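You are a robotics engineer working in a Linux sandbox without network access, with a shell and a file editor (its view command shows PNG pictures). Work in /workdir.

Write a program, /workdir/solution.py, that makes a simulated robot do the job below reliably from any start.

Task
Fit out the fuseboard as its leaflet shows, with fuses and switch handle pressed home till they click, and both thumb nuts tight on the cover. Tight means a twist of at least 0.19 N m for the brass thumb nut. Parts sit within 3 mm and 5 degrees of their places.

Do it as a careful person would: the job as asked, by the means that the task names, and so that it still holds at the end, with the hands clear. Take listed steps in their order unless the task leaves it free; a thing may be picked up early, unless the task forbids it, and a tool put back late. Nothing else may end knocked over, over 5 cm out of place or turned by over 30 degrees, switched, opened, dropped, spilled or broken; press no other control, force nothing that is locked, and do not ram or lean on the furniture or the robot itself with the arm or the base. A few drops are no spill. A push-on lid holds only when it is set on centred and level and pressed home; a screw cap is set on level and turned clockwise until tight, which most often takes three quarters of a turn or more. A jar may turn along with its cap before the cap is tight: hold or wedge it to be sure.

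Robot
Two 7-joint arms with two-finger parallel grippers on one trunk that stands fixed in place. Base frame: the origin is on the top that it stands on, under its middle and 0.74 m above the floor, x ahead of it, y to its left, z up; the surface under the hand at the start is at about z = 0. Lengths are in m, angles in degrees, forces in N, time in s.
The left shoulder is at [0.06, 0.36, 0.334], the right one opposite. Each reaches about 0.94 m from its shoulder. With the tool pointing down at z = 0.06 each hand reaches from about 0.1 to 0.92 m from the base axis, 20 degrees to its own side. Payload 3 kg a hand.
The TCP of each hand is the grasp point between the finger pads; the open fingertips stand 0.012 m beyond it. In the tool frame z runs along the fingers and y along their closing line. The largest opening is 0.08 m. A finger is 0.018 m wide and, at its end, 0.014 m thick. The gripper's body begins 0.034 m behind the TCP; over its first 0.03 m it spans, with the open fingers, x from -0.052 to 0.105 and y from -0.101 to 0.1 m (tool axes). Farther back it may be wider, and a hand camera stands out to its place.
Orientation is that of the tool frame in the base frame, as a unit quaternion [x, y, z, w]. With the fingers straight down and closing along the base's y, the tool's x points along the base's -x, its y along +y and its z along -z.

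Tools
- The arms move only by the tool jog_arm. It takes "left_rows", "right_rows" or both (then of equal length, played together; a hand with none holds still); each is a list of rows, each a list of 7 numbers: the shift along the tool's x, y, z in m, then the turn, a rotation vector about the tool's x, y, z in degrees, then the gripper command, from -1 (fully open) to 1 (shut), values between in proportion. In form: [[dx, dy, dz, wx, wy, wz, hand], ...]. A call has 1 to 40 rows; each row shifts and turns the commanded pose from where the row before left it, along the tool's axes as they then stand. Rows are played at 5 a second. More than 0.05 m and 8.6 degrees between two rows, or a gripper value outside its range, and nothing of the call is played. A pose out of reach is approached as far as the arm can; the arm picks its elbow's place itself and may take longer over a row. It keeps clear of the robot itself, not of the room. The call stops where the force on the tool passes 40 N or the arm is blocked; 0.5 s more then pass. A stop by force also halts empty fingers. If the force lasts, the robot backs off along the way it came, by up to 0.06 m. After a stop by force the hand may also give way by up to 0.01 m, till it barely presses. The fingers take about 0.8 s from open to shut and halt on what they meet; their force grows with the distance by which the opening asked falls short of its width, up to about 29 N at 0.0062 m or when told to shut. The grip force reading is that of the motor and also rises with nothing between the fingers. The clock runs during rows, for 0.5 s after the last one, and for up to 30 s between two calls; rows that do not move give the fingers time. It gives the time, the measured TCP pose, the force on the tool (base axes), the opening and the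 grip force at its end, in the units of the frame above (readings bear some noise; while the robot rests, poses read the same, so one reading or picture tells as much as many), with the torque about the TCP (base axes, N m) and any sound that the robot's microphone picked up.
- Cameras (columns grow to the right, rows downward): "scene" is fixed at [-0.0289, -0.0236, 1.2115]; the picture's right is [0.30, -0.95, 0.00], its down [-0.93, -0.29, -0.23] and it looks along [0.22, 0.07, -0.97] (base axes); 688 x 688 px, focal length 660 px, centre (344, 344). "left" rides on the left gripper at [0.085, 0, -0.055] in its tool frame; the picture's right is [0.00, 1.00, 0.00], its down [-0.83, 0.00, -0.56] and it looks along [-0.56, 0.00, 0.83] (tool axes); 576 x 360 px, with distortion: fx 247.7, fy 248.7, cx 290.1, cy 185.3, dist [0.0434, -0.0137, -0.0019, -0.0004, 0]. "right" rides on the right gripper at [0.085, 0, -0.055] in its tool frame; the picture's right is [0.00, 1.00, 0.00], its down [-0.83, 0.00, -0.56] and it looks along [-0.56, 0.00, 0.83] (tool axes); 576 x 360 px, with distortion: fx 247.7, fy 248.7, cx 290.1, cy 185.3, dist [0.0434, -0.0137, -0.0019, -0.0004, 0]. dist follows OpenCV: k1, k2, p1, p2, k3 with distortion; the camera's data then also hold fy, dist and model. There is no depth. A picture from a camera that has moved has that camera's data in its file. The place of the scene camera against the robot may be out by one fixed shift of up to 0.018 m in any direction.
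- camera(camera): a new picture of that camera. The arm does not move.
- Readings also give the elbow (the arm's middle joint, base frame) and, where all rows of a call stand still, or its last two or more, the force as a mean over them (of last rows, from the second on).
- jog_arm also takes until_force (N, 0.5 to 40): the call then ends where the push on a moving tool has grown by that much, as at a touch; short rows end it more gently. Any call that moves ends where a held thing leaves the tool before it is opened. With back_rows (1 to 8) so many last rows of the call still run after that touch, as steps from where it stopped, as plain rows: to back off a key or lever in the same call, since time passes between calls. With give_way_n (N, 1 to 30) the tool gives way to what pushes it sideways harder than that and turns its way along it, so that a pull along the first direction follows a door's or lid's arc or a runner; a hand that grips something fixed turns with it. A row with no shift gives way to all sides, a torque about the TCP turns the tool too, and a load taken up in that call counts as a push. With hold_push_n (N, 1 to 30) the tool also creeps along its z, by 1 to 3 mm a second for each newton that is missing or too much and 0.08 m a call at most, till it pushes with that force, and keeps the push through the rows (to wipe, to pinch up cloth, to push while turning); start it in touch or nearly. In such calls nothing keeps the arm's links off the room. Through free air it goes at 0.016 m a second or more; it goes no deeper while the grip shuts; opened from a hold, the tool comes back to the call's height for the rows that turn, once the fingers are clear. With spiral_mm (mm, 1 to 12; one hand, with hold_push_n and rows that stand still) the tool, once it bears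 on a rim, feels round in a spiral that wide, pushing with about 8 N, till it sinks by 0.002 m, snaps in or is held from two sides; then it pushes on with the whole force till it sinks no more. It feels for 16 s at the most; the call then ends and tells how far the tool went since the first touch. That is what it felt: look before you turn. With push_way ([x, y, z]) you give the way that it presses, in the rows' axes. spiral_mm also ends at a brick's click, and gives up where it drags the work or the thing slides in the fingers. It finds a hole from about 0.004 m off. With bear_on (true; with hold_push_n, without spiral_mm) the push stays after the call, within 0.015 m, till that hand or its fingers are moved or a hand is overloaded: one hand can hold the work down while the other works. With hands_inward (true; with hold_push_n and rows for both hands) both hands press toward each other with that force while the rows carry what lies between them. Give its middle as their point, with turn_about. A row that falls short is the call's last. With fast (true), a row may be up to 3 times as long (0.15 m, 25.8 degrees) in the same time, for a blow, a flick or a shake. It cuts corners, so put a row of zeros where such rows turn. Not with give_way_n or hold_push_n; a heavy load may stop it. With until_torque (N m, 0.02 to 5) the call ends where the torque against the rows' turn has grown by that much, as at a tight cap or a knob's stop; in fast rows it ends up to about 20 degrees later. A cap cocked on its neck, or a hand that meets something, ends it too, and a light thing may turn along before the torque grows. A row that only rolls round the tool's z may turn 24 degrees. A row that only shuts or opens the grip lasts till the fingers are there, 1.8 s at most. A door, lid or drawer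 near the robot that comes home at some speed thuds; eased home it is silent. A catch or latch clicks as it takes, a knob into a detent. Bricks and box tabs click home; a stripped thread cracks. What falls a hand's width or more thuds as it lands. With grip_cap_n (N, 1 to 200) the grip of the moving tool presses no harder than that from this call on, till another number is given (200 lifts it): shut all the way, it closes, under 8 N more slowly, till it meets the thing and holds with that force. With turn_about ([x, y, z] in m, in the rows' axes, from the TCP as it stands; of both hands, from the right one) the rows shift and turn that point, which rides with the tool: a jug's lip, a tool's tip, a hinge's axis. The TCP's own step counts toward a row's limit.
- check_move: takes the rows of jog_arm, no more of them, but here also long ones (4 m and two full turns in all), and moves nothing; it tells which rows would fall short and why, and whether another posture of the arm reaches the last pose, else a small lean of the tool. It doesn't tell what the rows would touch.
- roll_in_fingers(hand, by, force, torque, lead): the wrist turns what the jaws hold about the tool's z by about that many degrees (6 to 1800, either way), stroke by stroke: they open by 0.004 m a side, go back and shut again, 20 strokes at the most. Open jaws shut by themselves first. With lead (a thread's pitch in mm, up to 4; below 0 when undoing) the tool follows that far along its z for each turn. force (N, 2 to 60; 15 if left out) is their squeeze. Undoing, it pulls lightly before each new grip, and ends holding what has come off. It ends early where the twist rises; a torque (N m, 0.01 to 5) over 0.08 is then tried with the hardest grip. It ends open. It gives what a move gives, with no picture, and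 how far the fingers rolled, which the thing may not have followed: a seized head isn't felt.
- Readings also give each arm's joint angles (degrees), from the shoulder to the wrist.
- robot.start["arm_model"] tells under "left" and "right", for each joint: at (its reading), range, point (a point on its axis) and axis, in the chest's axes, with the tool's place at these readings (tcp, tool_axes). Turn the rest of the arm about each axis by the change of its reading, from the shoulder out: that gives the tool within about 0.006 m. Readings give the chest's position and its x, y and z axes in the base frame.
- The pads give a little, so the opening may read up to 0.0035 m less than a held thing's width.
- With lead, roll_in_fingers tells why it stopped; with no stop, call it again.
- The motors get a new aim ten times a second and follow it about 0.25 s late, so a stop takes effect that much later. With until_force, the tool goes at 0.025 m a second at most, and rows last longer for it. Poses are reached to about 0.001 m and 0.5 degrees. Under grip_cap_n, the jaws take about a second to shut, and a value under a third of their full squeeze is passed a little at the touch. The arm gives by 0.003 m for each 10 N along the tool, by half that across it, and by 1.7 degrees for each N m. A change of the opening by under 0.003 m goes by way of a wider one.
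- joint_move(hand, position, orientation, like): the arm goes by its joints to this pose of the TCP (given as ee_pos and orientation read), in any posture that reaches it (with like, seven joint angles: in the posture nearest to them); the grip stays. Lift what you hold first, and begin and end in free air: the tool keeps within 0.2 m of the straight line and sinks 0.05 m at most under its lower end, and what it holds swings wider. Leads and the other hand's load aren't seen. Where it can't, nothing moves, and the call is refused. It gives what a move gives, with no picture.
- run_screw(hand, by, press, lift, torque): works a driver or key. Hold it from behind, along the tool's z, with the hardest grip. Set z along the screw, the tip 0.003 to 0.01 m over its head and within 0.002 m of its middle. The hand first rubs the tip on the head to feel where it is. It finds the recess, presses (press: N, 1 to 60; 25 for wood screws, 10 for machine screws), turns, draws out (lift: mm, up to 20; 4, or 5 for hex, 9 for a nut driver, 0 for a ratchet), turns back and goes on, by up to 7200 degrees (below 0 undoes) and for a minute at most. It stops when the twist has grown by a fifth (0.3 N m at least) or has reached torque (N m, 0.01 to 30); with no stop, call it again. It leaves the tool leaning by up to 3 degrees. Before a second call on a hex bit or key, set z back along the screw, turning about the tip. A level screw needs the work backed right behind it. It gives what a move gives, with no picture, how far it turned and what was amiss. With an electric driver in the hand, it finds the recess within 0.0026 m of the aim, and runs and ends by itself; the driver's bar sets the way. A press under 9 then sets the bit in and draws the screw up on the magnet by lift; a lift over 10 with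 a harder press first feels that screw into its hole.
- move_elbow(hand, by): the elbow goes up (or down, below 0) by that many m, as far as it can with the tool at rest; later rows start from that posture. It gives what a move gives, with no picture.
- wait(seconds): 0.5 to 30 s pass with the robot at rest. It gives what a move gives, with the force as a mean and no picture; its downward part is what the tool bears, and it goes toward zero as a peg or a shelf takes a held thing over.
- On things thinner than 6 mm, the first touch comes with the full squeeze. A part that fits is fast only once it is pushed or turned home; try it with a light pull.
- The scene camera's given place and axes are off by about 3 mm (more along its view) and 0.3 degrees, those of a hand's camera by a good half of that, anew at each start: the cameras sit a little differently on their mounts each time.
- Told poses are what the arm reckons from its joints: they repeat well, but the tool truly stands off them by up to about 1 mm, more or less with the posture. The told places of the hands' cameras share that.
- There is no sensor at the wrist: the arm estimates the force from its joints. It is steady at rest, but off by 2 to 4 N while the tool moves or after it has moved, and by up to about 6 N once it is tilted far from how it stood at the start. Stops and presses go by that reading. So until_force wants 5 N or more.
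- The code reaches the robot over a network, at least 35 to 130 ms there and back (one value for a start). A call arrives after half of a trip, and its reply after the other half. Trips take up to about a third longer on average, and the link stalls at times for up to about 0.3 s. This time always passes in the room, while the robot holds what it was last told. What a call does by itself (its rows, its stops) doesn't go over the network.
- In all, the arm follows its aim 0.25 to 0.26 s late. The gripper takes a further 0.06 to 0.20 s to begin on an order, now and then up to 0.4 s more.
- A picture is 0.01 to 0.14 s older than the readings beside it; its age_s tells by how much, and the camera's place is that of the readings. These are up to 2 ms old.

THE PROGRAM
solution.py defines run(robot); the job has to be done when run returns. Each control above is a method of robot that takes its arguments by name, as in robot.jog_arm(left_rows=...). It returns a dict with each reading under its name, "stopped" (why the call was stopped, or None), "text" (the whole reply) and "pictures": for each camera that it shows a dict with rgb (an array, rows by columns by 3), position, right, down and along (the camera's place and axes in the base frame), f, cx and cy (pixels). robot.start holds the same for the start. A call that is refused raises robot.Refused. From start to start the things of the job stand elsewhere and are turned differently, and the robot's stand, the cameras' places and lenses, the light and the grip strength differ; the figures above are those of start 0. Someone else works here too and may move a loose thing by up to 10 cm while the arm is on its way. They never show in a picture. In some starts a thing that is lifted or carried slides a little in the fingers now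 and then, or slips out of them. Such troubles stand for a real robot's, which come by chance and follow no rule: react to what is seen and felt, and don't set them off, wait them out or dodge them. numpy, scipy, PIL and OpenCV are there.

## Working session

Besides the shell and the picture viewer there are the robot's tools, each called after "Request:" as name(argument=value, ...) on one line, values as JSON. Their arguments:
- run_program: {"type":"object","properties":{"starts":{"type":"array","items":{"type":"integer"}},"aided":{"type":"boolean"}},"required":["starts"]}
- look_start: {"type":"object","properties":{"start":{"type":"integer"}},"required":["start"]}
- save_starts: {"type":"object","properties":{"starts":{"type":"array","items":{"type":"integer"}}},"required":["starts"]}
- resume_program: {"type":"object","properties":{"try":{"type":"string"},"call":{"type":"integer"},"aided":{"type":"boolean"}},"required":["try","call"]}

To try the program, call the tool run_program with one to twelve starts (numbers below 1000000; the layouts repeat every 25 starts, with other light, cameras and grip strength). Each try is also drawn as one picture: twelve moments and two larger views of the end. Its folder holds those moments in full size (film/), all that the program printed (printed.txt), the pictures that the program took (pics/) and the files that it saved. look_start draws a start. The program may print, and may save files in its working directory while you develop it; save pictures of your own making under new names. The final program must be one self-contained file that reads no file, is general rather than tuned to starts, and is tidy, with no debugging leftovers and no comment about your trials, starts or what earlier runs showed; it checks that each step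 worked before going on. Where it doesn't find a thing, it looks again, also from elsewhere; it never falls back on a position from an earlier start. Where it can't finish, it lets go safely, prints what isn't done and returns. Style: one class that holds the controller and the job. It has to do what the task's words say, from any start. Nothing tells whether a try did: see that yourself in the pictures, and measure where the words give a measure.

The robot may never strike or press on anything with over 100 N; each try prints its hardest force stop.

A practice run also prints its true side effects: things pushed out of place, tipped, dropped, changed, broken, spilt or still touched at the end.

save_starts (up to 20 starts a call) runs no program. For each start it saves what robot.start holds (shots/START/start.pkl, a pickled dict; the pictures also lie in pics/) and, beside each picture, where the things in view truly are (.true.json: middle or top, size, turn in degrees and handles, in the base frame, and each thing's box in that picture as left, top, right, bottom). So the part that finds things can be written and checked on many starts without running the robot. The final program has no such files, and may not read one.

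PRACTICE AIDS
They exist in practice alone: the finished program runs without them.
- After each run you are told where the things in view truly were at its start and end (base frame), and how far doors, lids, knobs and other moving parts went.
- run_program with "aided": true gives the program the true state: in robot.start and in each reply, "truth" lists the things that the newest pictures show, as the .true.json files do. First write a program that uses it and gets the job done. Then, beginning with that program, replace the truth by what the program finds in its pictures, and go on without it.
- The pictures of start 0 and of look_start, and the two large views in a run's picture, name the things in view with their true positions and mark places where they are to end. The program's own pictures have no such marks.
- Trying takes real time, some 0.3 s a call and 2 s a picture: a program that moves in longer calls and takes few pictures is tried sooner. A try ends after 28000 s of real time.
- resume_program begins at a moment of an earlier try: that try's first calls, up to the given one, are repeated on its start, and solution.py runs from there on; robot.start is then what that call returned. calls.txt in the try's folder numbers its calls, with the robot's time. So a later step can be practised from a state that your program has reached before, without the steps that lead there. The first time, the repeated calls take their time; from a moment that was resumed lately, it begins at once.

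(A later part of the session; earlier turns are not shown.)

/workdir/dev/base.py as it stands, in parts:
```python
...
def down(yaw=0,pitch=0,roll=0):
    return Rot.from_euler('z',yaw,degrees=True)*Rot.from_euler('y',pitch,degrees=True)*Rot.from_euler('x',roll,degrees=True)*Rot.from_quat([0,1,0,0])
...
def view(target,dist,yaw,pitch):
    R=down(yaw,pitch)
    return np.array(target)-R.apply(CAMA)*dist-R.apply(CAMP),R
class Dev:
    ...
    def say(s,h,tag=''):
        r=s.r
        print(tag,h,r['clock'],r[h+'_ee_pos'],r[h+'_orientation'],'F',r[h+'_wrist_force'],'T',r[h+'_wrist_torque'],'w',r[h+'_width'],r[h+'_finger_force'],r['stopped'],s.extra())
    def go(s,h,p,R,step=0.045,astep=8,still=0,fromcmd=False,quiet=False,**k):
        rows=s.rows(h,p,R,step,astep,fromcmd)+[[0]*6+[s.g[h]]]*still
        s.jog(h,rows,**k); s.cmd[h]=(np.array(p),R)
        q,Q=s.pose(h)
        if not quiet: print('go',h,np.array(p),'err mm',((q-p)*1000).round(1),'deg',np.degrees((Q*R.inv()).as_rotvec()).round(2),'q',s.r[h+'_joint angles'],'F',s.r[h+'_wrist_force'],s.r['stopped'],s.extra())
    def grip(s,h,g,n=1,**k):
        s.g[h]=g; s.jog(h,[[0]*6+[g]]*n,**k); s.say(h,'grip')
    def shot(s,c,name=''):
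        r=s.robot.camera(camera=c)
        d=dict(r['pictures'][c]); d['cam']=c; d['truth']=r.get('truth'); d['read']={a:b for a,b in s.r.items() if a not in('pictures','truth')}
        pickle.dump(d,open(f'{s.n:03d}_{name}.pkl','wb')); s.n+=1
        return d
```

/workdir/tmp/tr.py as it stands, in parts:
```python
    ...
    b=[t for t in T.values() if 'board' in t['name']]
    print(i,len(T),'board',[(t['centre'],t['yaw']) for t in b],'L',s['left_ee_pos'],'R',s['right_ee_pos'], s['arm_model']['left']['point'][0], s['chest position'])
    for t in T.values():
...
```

View /workdir/tmp/a.png

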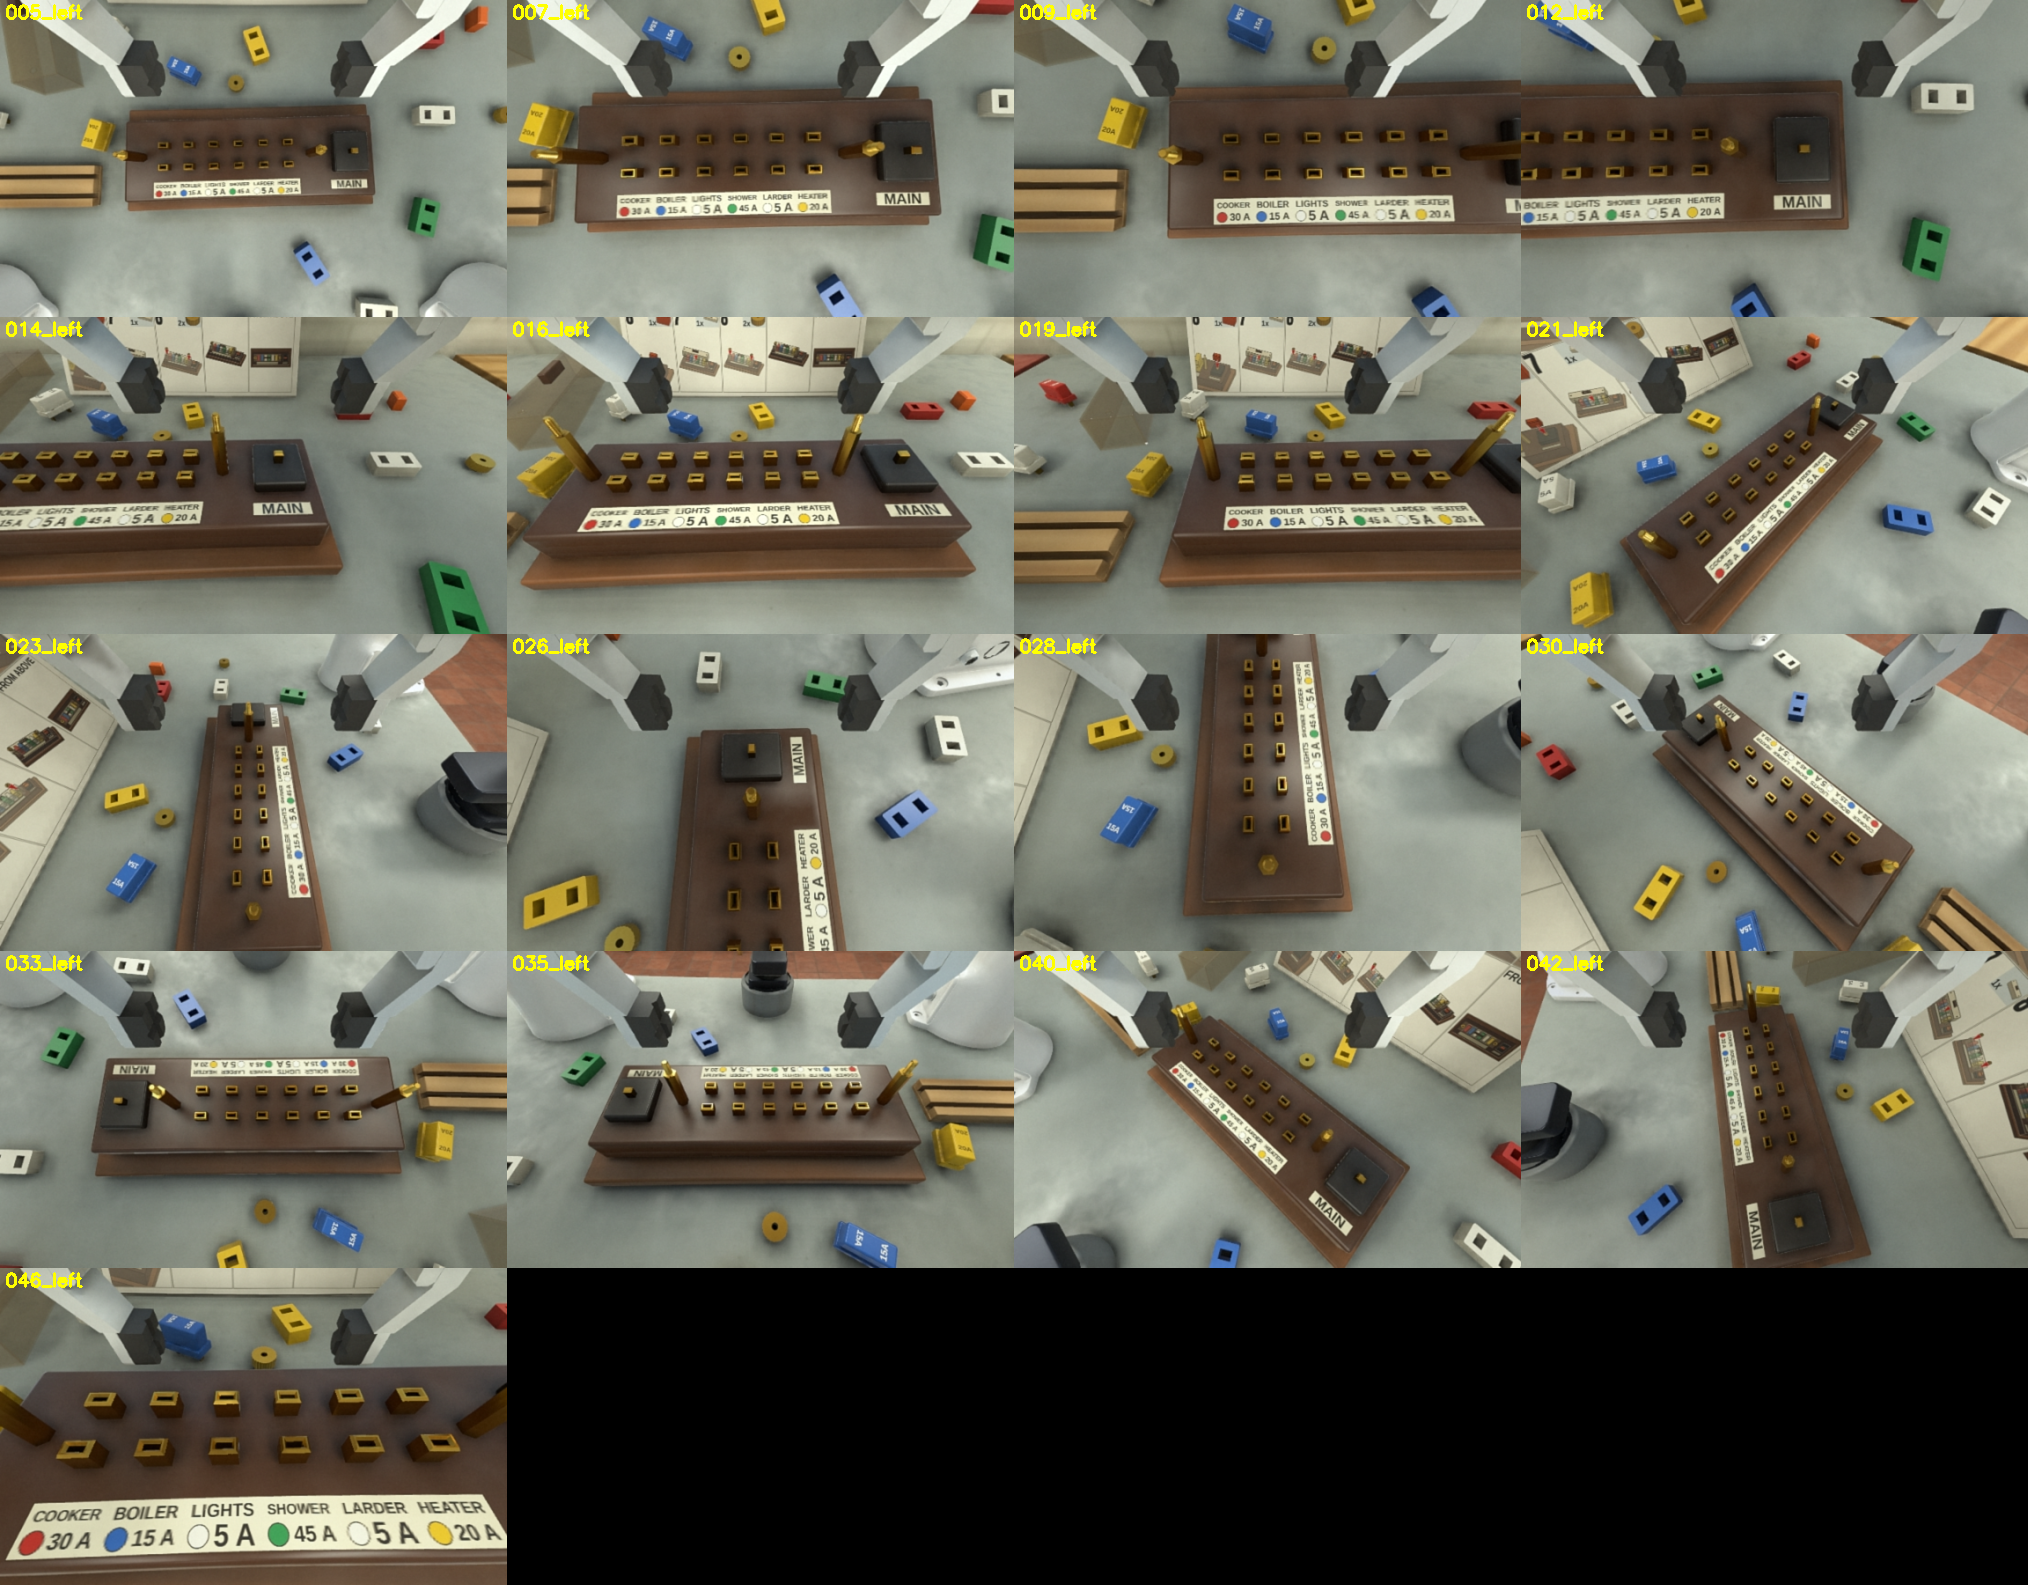

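View /workdir/tmp/b.png

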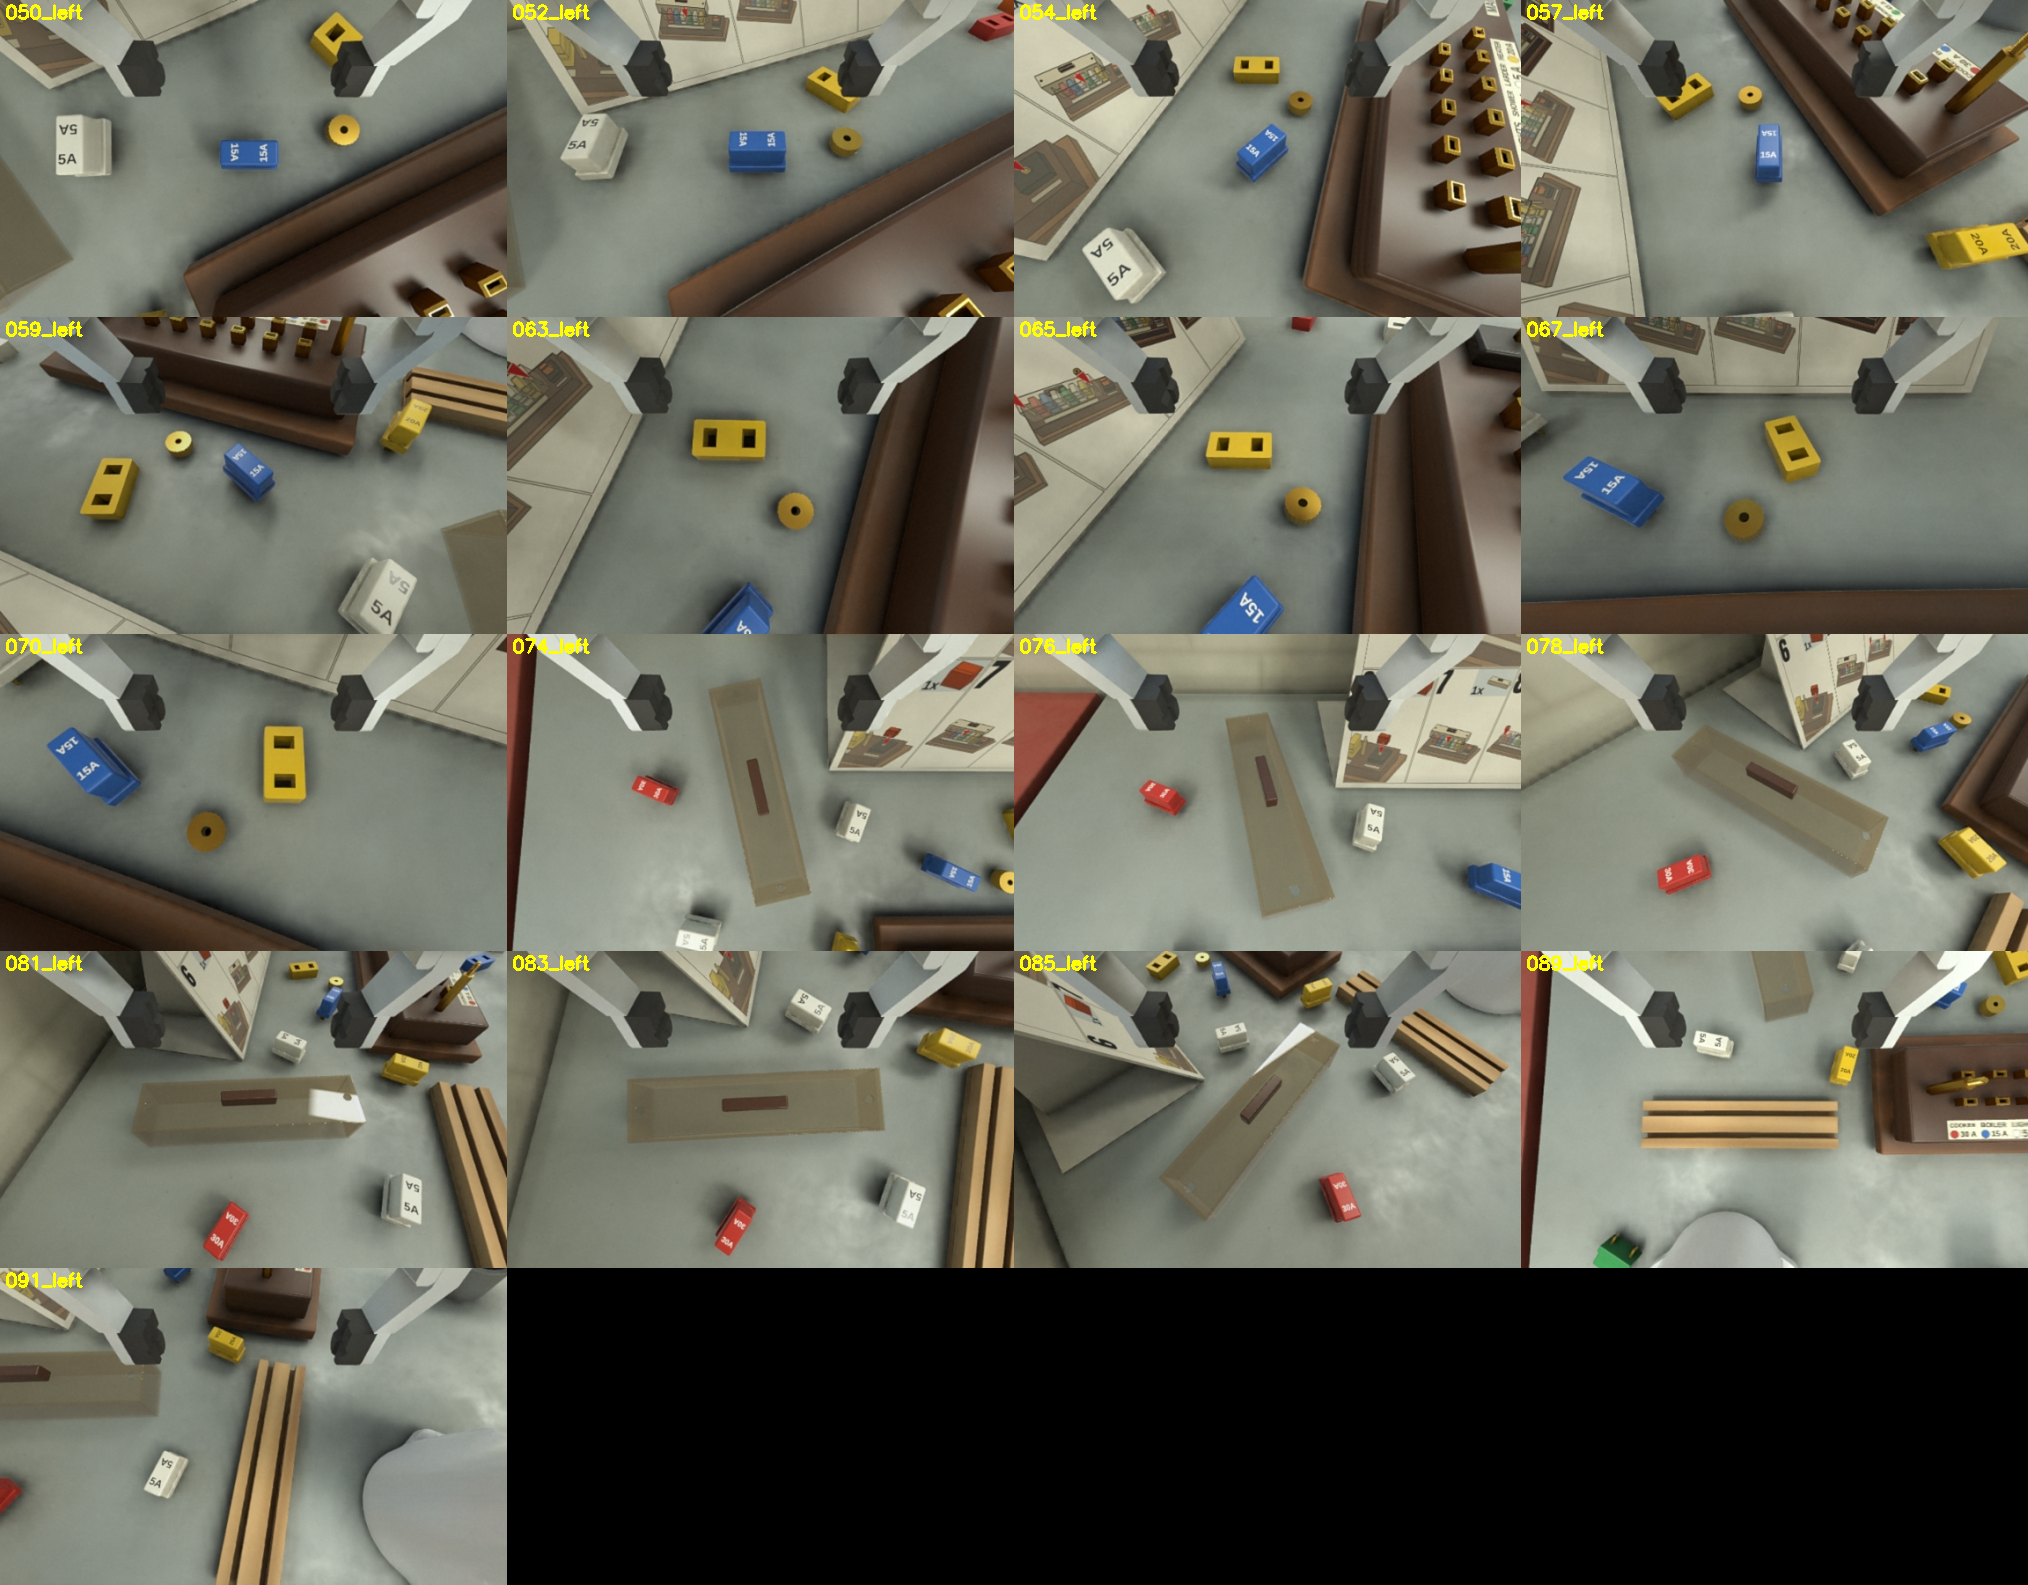

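View /workdir/tmp/c.png

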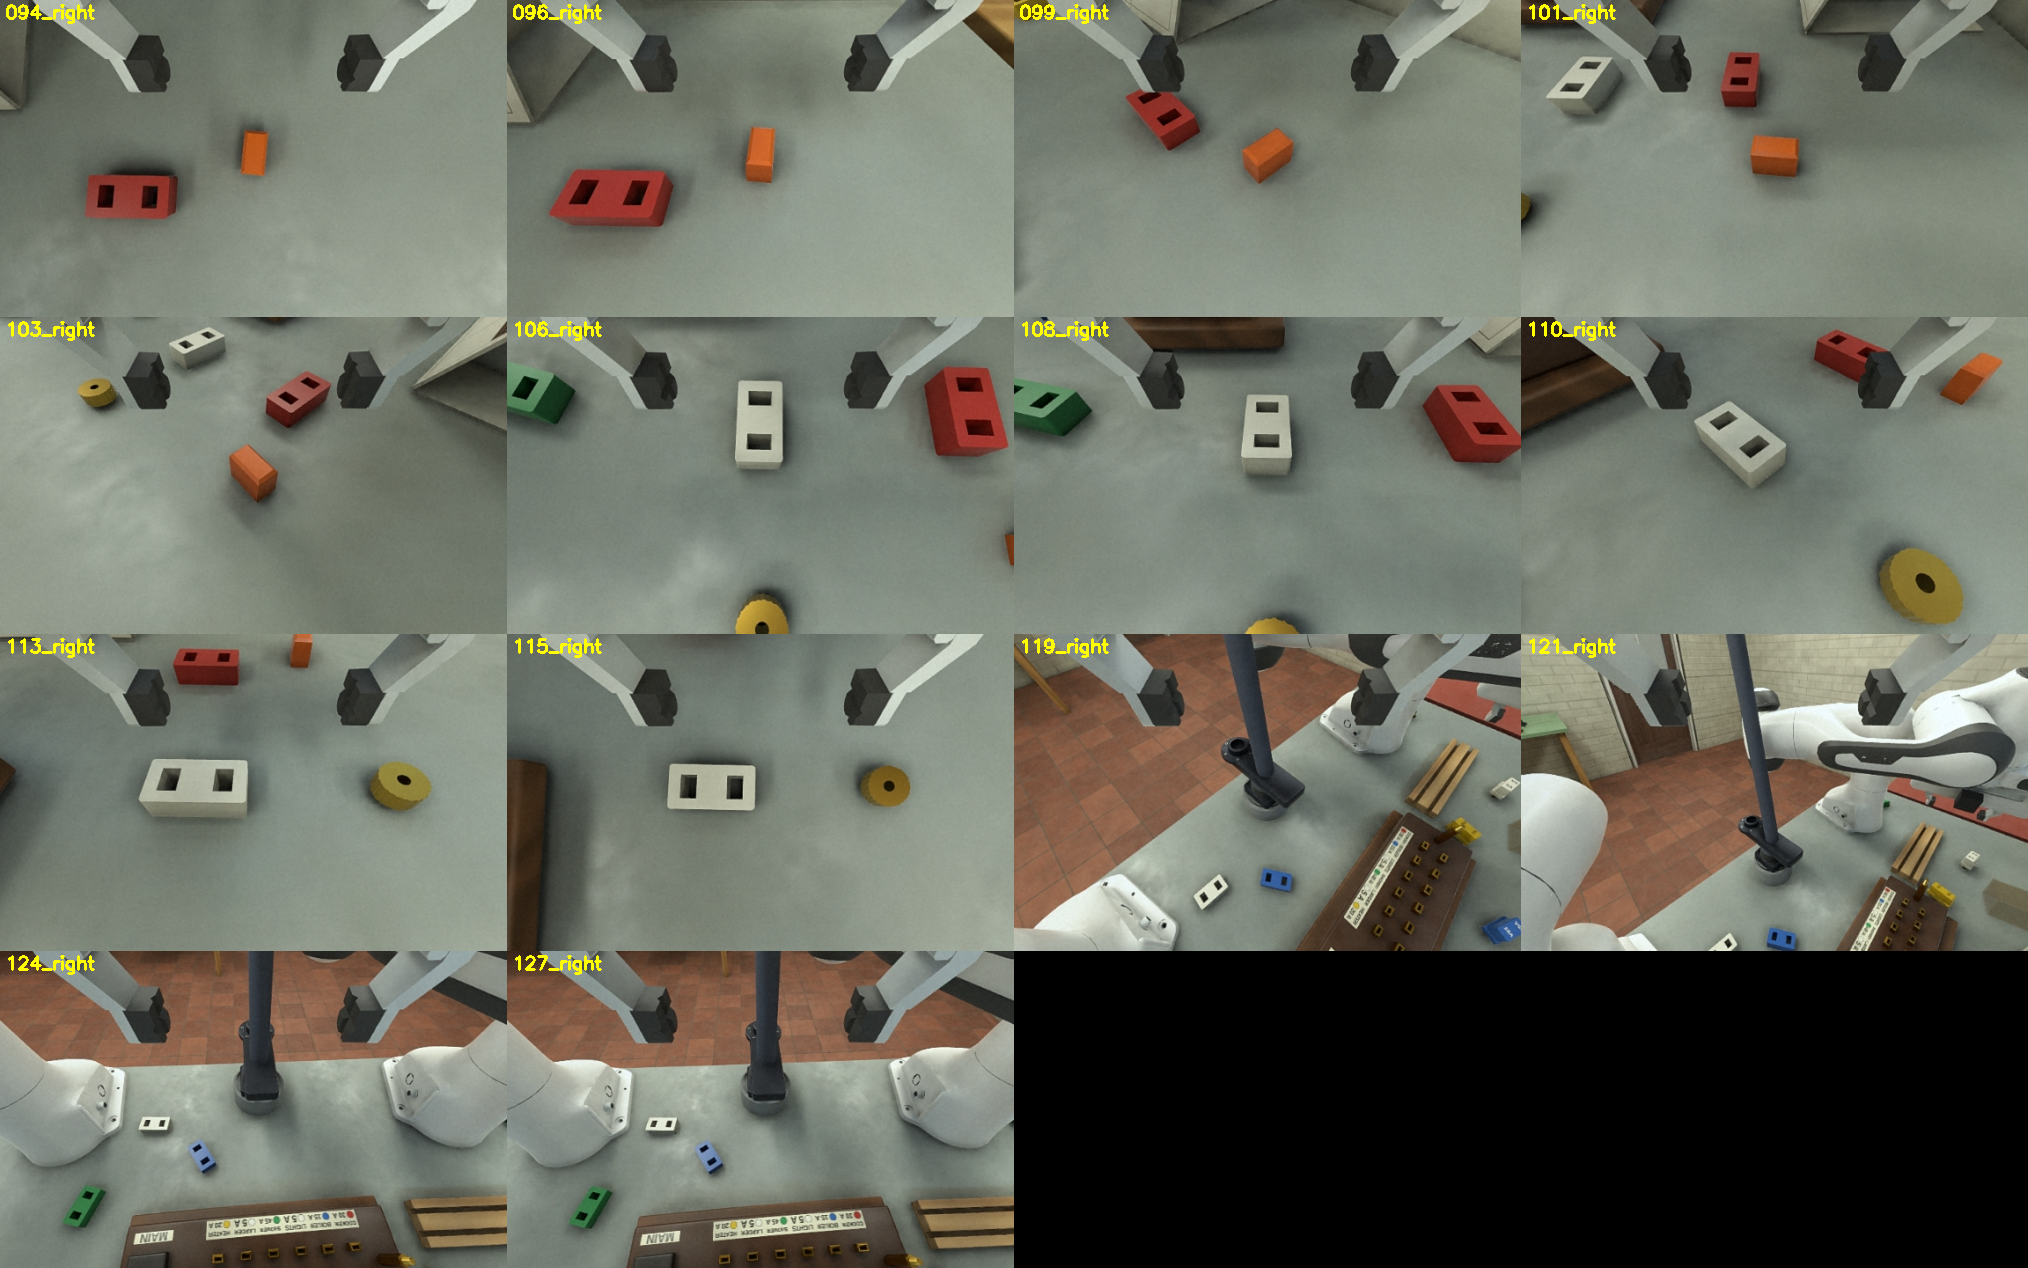

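```bash
cd /workdir; cat > dev/geo.py <<'E'
import numpy as np, cv2, pickle, glob, json
from scipy.spatial.transform import Rotation as Rot
np.set_printoptions(precision=4,suppress=True,linewidth=160)
def load(run,pat='*'):
    return [pickle.load(open(f,'rb')) for f in sorted(glob.glob(f'/workdir/runs/{run}/[0-9]*_{pat}.pkl'))]
def camR(p):
    M=np.array([p['right'],p['down'],p['along']]).T
    u,_,v=np.linalg.svd(M); return u@v
def proj(p,X,off=np.zeros(6)):
    R=camR(p); c=np.array(p['position'])+R@off[:3]; R=R@Rot.from_rotvec(off[3:]).as_matrix()
    Y=(X-c)@R; z=Y[...,2]; x=Y[...,0]/z; y=Y[...,1]/z
    if 'dist' in p:
        k1,k2,p1,p2,k3=p['dist']; r2=x*x+y*y; s=1+r2*(k1+r2*(k2+r2*k3))
        x,y=x*s+2*p1*x*y+p2*(r2+2*x*x),y*s+p1*(r2+2*y*y)+2*p2*x*y
    return np.stack([p['f']*x+p['cx']-.5,p.get('fy',p['f'])*y+p['cy']-.5],-1)
def ortho(p,o,ex,ey,xr,yr,res,off=np.zeros(6),grid=0.01):
    xs=np.arange(xr[0],xr[1],res); ys=np.arange(yr[1],yr[0],-res)
    X=np.array(o)+xs[None,:,None]*np.array(ex)+ys[:,None,None]*np.array(ey)
    uv=proj(p,X,off).astype(np.float32)
    im=cv2.remap(p['rgb'][:,:,::-1],uv[...,0],uv[...,1],cv2.INTER_CUBIC)
    im=(255*(im/255.)**0.75).astype(np.uint8)
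    if grid:
        ov=im.copy()
        for k in range(int(np.ceil(xr[0]/grid)),int(xr[1]/grid)+1):
            u=int(round((k*grid-xr[0])/res)); cv2.line(ov,(u,0),(u,im.shape[0]),(0,255,255) if k==0 else (255,255,255),1); cv2.putText(im,str(round(k*grid*1000)),(u+2,12),0,.4,(0,255,255),1);cv2.putText(ov,str(round(k*grid*1000)),(u+2,12),0,.4,(0,255,255),1)
        for k in range(int(np.ceil(yr[0]/grid)),int(yr[1]/grid)+1):
            v=int(round((yr[1]-k*grid)/res)); cv2.line(ov,(0,v),(im.shape[1],v),(0,255,255) if k==0 else (255,255,255),1); cv2.putText(im,str(round(k*grid*1000)),(2,v-2),0,.4,(0,255,255),1);cv2.putText(ov,str(round(k*grid*1000)),(2,v-2),0,.4,(0,255,255),1)
        im=cv2.addWeighted(im,.75,ov,.25,0)
    return im
E
cat > tmp/ba.py <<'E'
import sys; sys.path.insert(0,'/workdir/dev')
from geo import *
from scipy.optimize import least_squares
P=[p for p in load('005_start4') if p['cam']=='left']
sift=cv2.SIFT_create(contrastThreshold=0.02)
K=[]
for p in P:
    g=cv2.cvtColor(p['rgb'],cv2.COLOR_RGB2GRAY); g=cv2.resize(g,None,fx=2,fy=2,interpolation=cv2.INTER_CUBIC)
    k,d=sift.detectAndCompute(g,None); uv=(np.array([a.pt for a in k])-0.25+.5)/2
    Km=np.array([[p['f'],0,p['cx']],[0,p['fy'],p['cy']],[0,0,1]])
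    n=cv2.undistortPoints(uv[:,None],Km,p['dist'])[:,0]
    K.append((np.c_[n,np.ones(len(n))],d))
def rays(p,n,off):
    R=camR(p); c=np.array(p['position'])+R@off[:3]; R=R@Rot.from_rotvec(off[3:]).as_matrix()
    d=n@R.T; return c,d/np.linalg.norm(d,axis=1)[:,None]
def gap(i,j,a,b,off):
    c1,d1=rays(P[i],a,off);c2,d2=rays(P[j],b,off)
    n=np.cross(d1,d2); s=np.linalg.norm(n,axis=1); n/=s[:,None]
    t1=np.einsum('ij,ij->i',np.cross(c2-c1,d2),n)/s; t2=np.einsum('ij,ij->i',np.cross(c2-c1,d1),n)/s
    return n@(c2-c1)/np.hypot(t1,t2)*248, t1,t2, c1+d1*t1[:,None],s
M=[];bf=cv2.BFMatcher()
for i in range(len(P)):
  for j in range(i):
    m=[a for a,b in bf.knnMatch(K[i][1],K[j][1],k=2) if a.distance<.7*b.distance]
    if len(m)<5: continue
    a=K[i][0][[x.queryIdx for x in m]];b=K[j][0][[x.trainIdx for x in m]]
    g,t1,t2,X,s=gap(i,j,a,b,np.zeros(6))
    ok=(abs(g)<5)&(t1>.07)&(t2>.07)&(X[:,2]>-.005)&(s>.15)&(t1<.6)&((X[:,2]<.06)|(X[:,0]>.57))
    if ok.sum()>4: M.append((i,j,a[ok],b[ok]))
f=lambda o:np.concatenate([gap(*m,o)[0] for m in M])
print(len(f(np.zeros(6))),np.median(abs(f(np.zeros(6)))))
r=least_squares(f,np.zeros(6),loss='cauchy',f_scale=.4,x_scale=1e-3)
print(r.x[:3]*1000,np.degrees(r.x[3:]),np.median(abs(f(r.x))))
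X=np.vstack([gap(*m,r.x)[3] for m in M]); s=(X[:,0]<.27)&(X[:,0]>.22)&(X[:,2]>.03)&(abs(X[:,1]+.02)<.16)
print(np.percentile(X[s,2],[10,25,50,75,90]))
np.save('tmp/offL.npy',r.x)
E
python3 tmp/ba.py
```

```text
8255 0.8436138192181131
[-1.8146  2.7807 -0.1441] [ 0.1028 -0.0526 -0.0899] 0.1868847604180575
[0.0583 0.059  0.0595 0.0599 0.0602]
```

```bash
cd /workdir; cat > tmp/o1.py <<'E'
import sys; sys.path.insert(0,'/workdir/dev')
from geo import *
off=np.load('tmp/offL.npy')
P=load('005_start4','board')
a=np.radians(-88); ex=np.array([np.cos(a),np.sin(a),0]); ey=np.array([-np.sin(a),np.cos(a),0])
ims=[ortho(P[1],[.288,-.015,.06],ex,ey,(-.19,.19),(-.07,.07),.0002,off),ortho(P[1],[.288,-.015,.072],ex,ey,(-.19,.19),(-.035,.035),.0002,off),
 ortho(P[5],[.288,-.015,0],ex,np.array([0,0,1]),(-.19,.19),(.05,.125),.0002,off)]
cv2.imwrite('tmp/a.png',np.vstack(ims))
E
python3 tmp/o1.py
```

```text
(no output)
```

View /workdir/tmp/a.png

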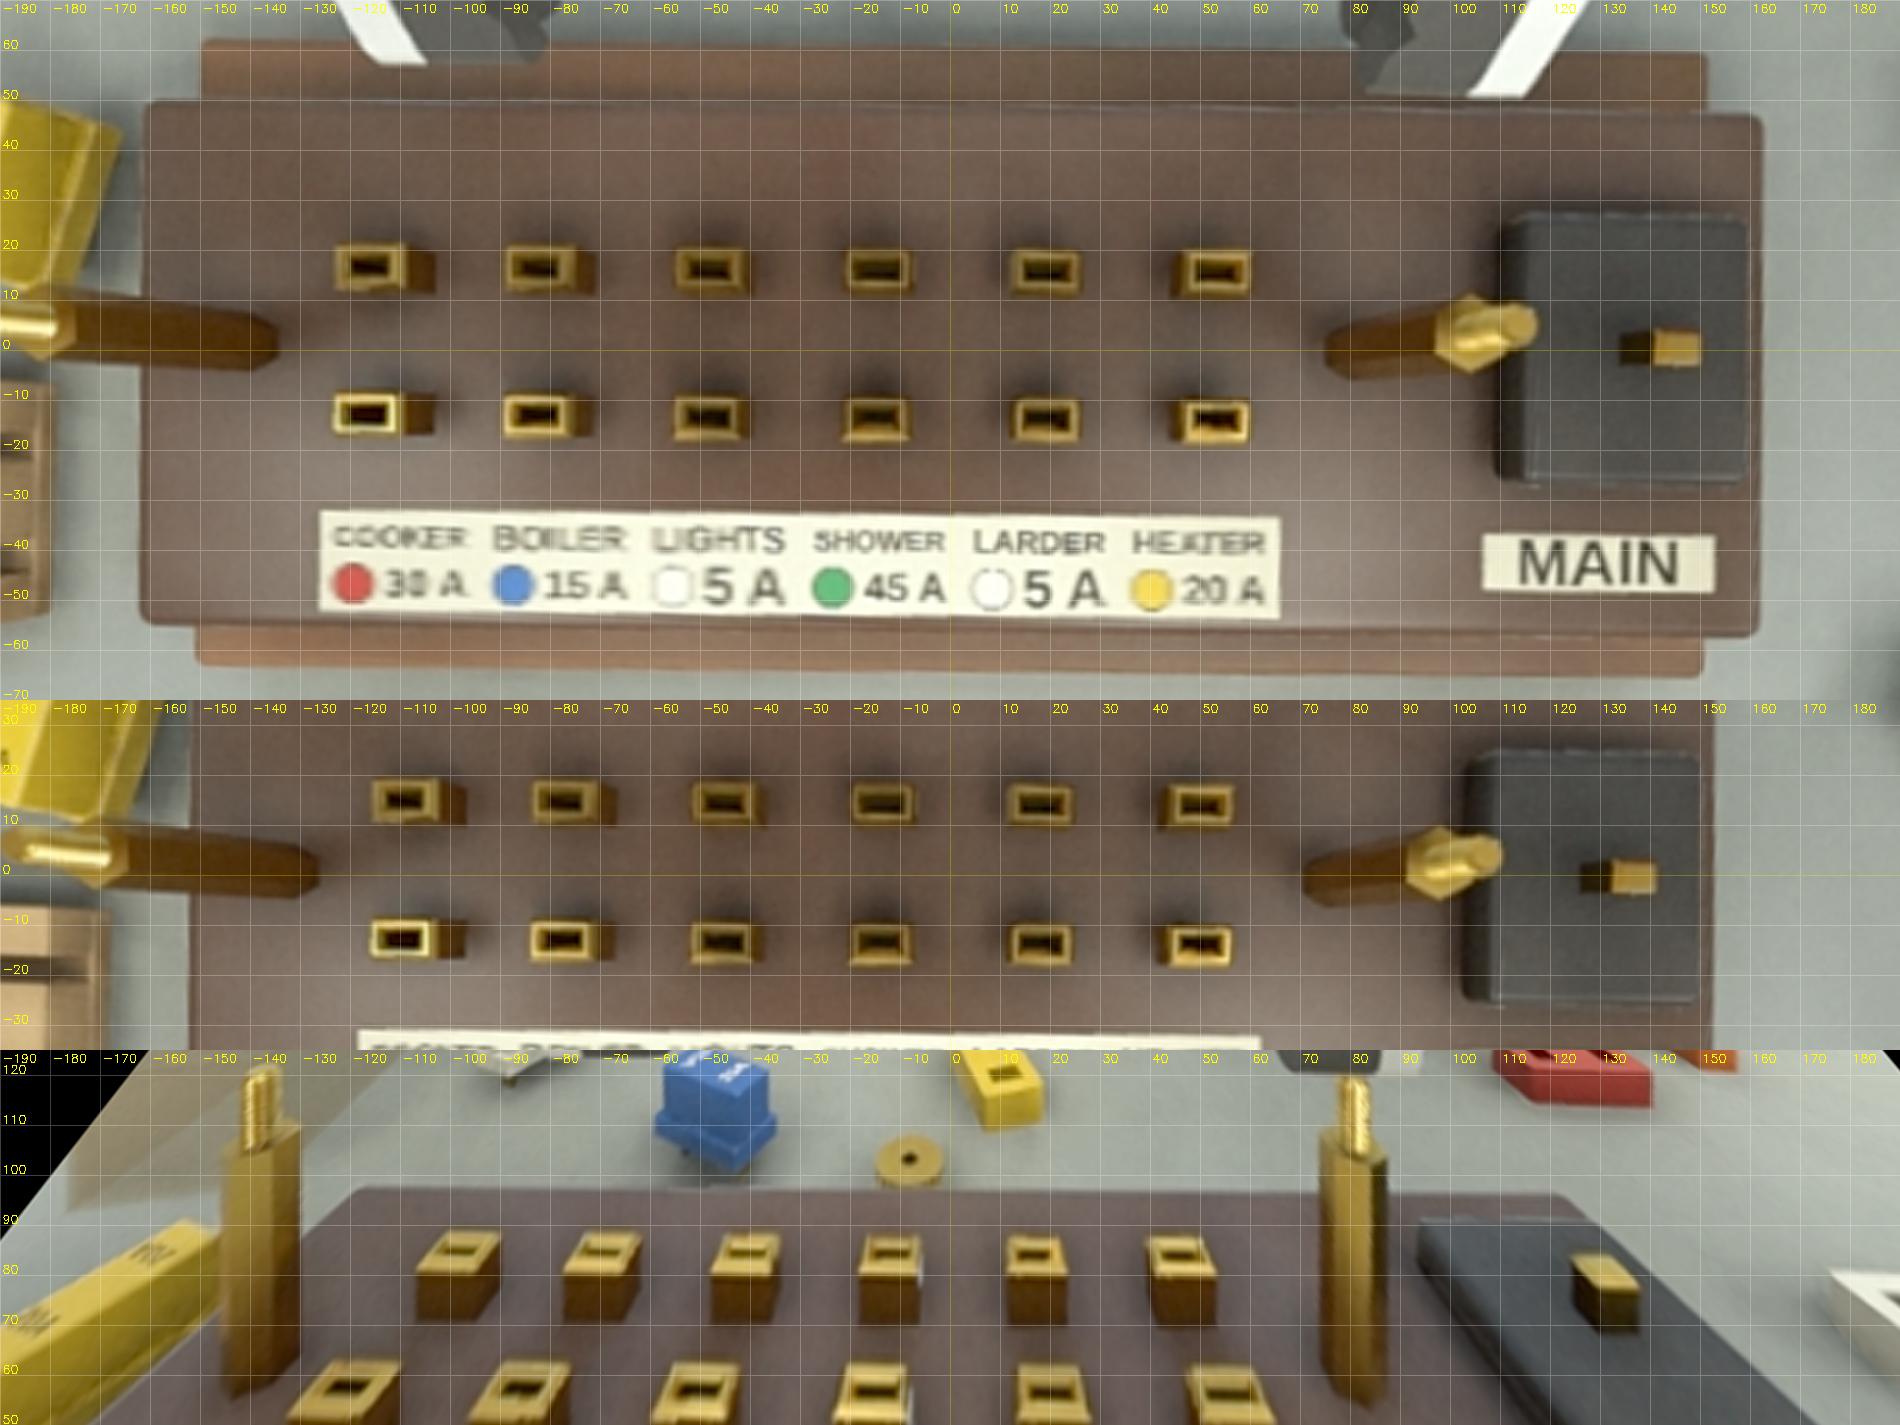

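```bash
cd /workdir; python3 - <<'E'
import pickle,numpy as np
from scipy.spatial.transform import Rotation as Rot
np.set_printoptions(precision=4,suppress=True,linewidth=160)
for i in range(0,30,3):
    s=pickle.load(open(f'shots/{i}/start.pkl','rb'))
    for h in('left','right'):
        p=s['pictures'][h]; R=Rot.from_quat(s[h+'_orientation'])
        print(i,h,R.inv().apply(p['position']-np.array(s[h+'_ee_pos'])),R.inv().apply(p['along']),R.inv().apply(p['right']),p['f'],p['fy'],p['cx'],p['cy'],p['dist'],p['rgb'].shape)
E
cat > dev/e2.py <<'E'
def run(robot):
    d=Dev(robot)
    L,R='left','right'
    def G(h,p,Q,**k): d.go(h,p,Q,fromcmd=True,**k)
    def look(h,t,dist,yaw,pitch,name,roll=0):
        G(h,*view(t,dist,yaw,pitch),still=2); d.shot(h,name)
    # joint move test
    for h,p,Q,like in [(R,[0.35,-0.45,0.35],down(0),None),(R,[0.35,-0.45,0.35],down(0),[-30,-35,10,150,10,60,-20]),(R,[0.1,-0.75,0.35],down(-90),[-80,-25,0,140,0,60,0]),(R,[0.4,-0.3,0.3],down(0),[10,-30,0,150,0,60,10])]:
        t=time.time()
        try:
            d.r=robot.joint_move(hand=h,position=p,orientation=list(Q.as_quat()),**({'like':like} if like else {})); d.cmd[h]=(np.array(p),Q)
            d.say(h,'jm %.1f'%(time.time()-t)); print(d.r[h+'_joint angles'])
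        except robot.Refused as e: print('refused',e)
    c=robot.check_move(right_rows=[[0.3,0,0.25,0,0,0,-1]]); print(c)
    c=robot.check_move(right_rows=[[0.0,0,0.1,0,0,0,-1],[0.0,0,0.1,0,0,0,-1]]); print(c)
    # carrier: blue, by its ends
    G(L,[.417,.085,.12],down(-25)); G(L,[.417,.085,.034],down(-25),step=.02,still=1)
    d.grip(L,1); d.shot(L,'heldc0')
    G(L,[.417,.085,.2],down(-25),step=.03,still=2); d.shot(L,'heldc1')
    G(L,[.42,.05,.33],down(0,0),still=2); d.shot(L,'heldc2')
    T=[.42,.05,.33]
    look(R,T,.30,90,-50,'hand'); look(R,[.42,.05,.36],.35,90,-56,'hand')
    look(R,[.42,.05,.32],.19,90,-56,'cside')
    G(L,[.42,.05,.33],down(90,0),still=2)
    d.shot(R,'cside')
    look(R,[.42,.05,.36],.35,90,-56,'hand')
    G(L,[.42,.05,.33],down(90,60),still=2)
    look(R,[.42,.05,.32],.19,90,-30,'cbelow')
    G(R,[0.4,-0.3,0.3],down(90))
    G(L,[.42,.05,.33],down(0,0))
    G(L,[.417,.085,.10],down(-25)); G(L,[.417,.085,.0345],down(-25),step=.02,still=2)
    d.grip(L,0.0); d.grip(L,-1)
    G(L,[.417,.085,.2],down(-25),step=.03)
    G(L,[.42,.2,.33],down(0))
    # handle with the right hand
    G(R,[0.505,-0.374,0.12],down(85)); G(R,[0.505,-0.374,0.02],down(85),step=.02,still=1)
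    d.grip(R,1)
    G(R,[0.505,-0.374,0.12],down(85),step=.03,still=2); d.shot(R,'heldh')
    G(R,[0.45,-0.15,0.3],down(90,-70),still=2)
    look(L,[0.45,-0.15,0.3],.17,-90,-40,'hbelow'); look(L,[0.45,-0.15,0.3],.17,-90,-25,'hbelow');look(L,[0.45,-0.15,0.3],.16,-90,-70,'hbelow')
    G(L,[.42,.2,.33],down(-90))
    G(R,[0.505,-0.374,0.12],down(85)); G(R,[0.505,-0.374,0.0205],down(85),step=.02,still=1)
    d.grip(R,-1); G(R,[0.505,-0.374,0.12],down(85))
    # shield
    G(R,[0.478,-0.291,0.12],down(-2)); G(R,[0.478,-0.291,0.017],down(-2),step=.02,still=1)
    d.grip(R,1)
    G(R,[0.478,-0.291,0.12],down(-2),step=.03,still=2); d.shot(R,'helds')
    G(R,[0.45,-0.15,0.3],down(90,-70),still=2)
    look(L,[0.45,-0.15,0.3],.17,-90,-40,'sbelow'); look(L,[0.45,-0.15,0.3],.17,-90,-15,'sbelow');look(L,[0.45,-0.15,0.3],.16,-90,-70,'sbelow')
    G(L,[.42,.2,.33],down(-90))
    G(R,[0.478,-0.291,0.12],down(-2)); G(R,[0.478,-0.291,0.0175],down(-2),step=.02,still=1)
    d.grip(R,-1); G(R,[0.478,-0.291,0.12],down(-2))
    # nut
    G(R,[0.353,-0.408,0.12],down(0)); G(R,[0.353,-0.408,0.015],down(0),step=.02,still=1)
    d.grip(R,1)
    G(R,[0.353,-0.408,0.12],down(0),step=.03,still=2); d.shot(R,'heldn')
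    G(R,[0.45,-0.15,0.3],down(90,-70),still=2)
    look(L,[0.45,-0.15,0.3],.16,-90,-40,'nbelow');look(L,[0.45,-0.15,0.3],.16,-90,-70,'nbelow')
    G(R,[0.4,-0.3,0.3],down(90))
    # cover by its bar
    G(L,[.512,.308,.2],down(13)); G(L,[.512,.308,.066],down(13),step=.02,still=1); d.shot(L,'cov0')
    d.grip(L,1); G(L,[.512,.308,.2],down(13),step=.02,still=2); d.shot(L,'cov1')
    G(L,[.42,.12,.33],down(0),still=2); d.shot(L,'cov2')
    look(R,[.42,.12,.30],.25,90,-50,'cov3'); look(R,[.42,.12,.30],.25,90,-75,'cov4')
    pickle.dump(d.log,open('log.pkl','wb'))
E
cat dev/base.py dev/e2.py > solution.py
```

```text
0 left [ 0.0856  0.001  -0.0561] [-0.5616  0.0006  0.8274] [-0.0002  1.     -0.0009] 247.7 248.7 290.1 185.3 [ 0.0434 -0.0137 -0.0019 -0.0004  0.    ] (360, 576, 3)
0 right [ 0.0854  0.001  -0.0548] [-0.5614  0.0007  0.8276] [-0.0003  1.     -0.0011] 247.7 248.7 290.1 185.3 [ 0.0434 -0.0137 -0.0019 -0.0004  0.    ] (360, 576, 3)
3 left [ 0.0853 -0.0002 -0.0559] [-0.562   0.0006  0.8272] [-0.0005  1.     -0.0011] 247.7 248.7 290.1 185.3 [ 0.0434 -0.0137 -0.0019 -0.0004  0.    ] (360, 576, 3)
3 right [ 0.0854 -0.0006 -0.0549] [-0.5618  0.0012  0.8272] [-0.0002  1.     -0.0014] 247.7 248.7 290.1 185.3 [ 0.0434 -0.0137 -0.0019 -0.0004  0.    ] (360, 576, 3)
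6 left [ 0.0852  0.001  -0.0563] [-0.5615 -0.0003  0.8274] [-0.0005  1.      0.0001] 247.7 248.7 290.1 185.3 [ 0.0434 -0.0137 -0.0019 -0.0004  0.    ] (360, 576, 3)
6 right [ 0.0848  0.0012 -0.055 ] [-0.562  -0.0011  0.8272] [-0.0007  1.      0.0009] 247.7 248.7 290.1 185.3 [ 0.0434 -0.0137 -0.0019 -0.0004  0.    ] (360, 576, 3)
9 left [ 0.085   0.0004 -0.0556] [-0.5623  0.0004  0.827 ] [-0.0003  1.     -0.0007] 247.7 248.7 290.1 185.3 [ 0.0434 -0.0137 -0.0019 -0.0004  0.    ] (360, 576, 3)
9 right [ 0.0849  0.0006 -0.0552] [-0.5626  0.      0.8267] [-0.0012  1.     -0.0008] 247.7 248.7 290.1 185.3 [ 0.0434 -0.0137 -0.0019 -0.0004  0.    ] (360, 576, 3)
12 left [ 0.0849 -0.0007 -0.0558] [-0.5613 -0.0003  0.8276] [0.0007 1.     0.0008] 247.7 248.7 290.1 185.3 [ 0.0434 -0.0137 -0.0019 -0.0004  0.    ] (360, 576, 3)
12 right [ 0.0853 -0.0009 -0.055 ] [-0.5616 -0.0002  0.8275] [0.0011 1.     0.001 ] 247.7 248.7 290.1 185.3 [ 0.0434 -0.0137 -0.0019 -0.0004  0.    ] (360, 576, 3)
15 left [ 0.0848 -0.0009 -0.0559] [-0.563  -0.0002  0.8266] [0.0022 1.     0.0017] 247.7 248.7 290.1 185.3 [ 0.0434 -0.0137 -0.0019 -0.0004  0.    ] (360, 576, 3)
15 right [ 0.0855 -0.0006 -0.0546] [-0.5631  0.0001  0.8264] [0.0014 1.     0.0009] 247.7 248.7 290.1 185.3 [ 0.0434 -0.0137 -0.0019 -0.0004  0.    ] (360, 576, 3)
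18 left [ 0.0857 -0.0004 -0.0555] [-0.5622  0.0006  0.827 ] [ 0.0001  1.     -0.0007] 247.7 248.7 290.1 185.3 [ 0.0434 -0.0137 -0.0019 -0.0004  0.    ] (360, 576, 3)
18 right [ 0.0854 -0.0003 -0.0548] [-0.5622 -0.0009  0.827 ] [0.0009 1.     0.0018] 247.7 248.7 290.1 185.3 [ 0.0434 -0.0137 -0.0019 -0.0004  0.    ] (360, 576, 3)
21 left [ 0.0851 -0.0006 -0.0561] [-0.5623 -0.0023  0.8269] [-0.0014  1.      0.0019] 247.7 248.7 290.1 185.3 [ 0.0434 -0.0137 -0.0019 -0.0004  0.    ] (360, 576, 3)
21 right [ 0.0853 -0.0005 -0.0549] [-0.5632 -0.0015  0.8264] [-0.0009  1.      0.0012] 247.7 248.7 290.1 185.3 [ 0.0434 -0.0137 -0.0019 -0.0004  0.    ] (360, 576, 3)
24 left [ 0.0859  0.0004 -0.0561] [-0.5621 -0.0005  0.827 ] [-0.0008  1.      0.0001] 247.7 248.7 290.1 185.3 [ 0.0434 -0.0137 -0.0019 -0.0004  0.    ] (360, 576, 3)
24 right [ 0.0857  0.0008 -0.0549] [-0.5616 -0.0021  0.8274] [-0.0017  1.      0.0013] 247.7 248.7 290.1 185.3 [ 0.0434 -0.0137 -0.0019 -0.0004  0.    ] (360, 576, 3)
27 left [ 0.0849 -0.0007 -0.0556] [-0.5628 -0.0006  0.8266] [-0.0016  1.     -0.0003] 247.7 248.7 290.1 185.3 [ 0.0434 -0.0137 -0.0019 -0.0004  0.    ] (360, 576, 3)
27 right [ 0.0849 -0.0007 -0.0551] [-0.5641 -0.001   0.8257] [-0.0009  1.      0.0005] 247.7 248.7 290.1 185.3 [ 0.0434 -0.0137 -0.0019 -0.0004  0.    ] (360, 576, 3)
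```

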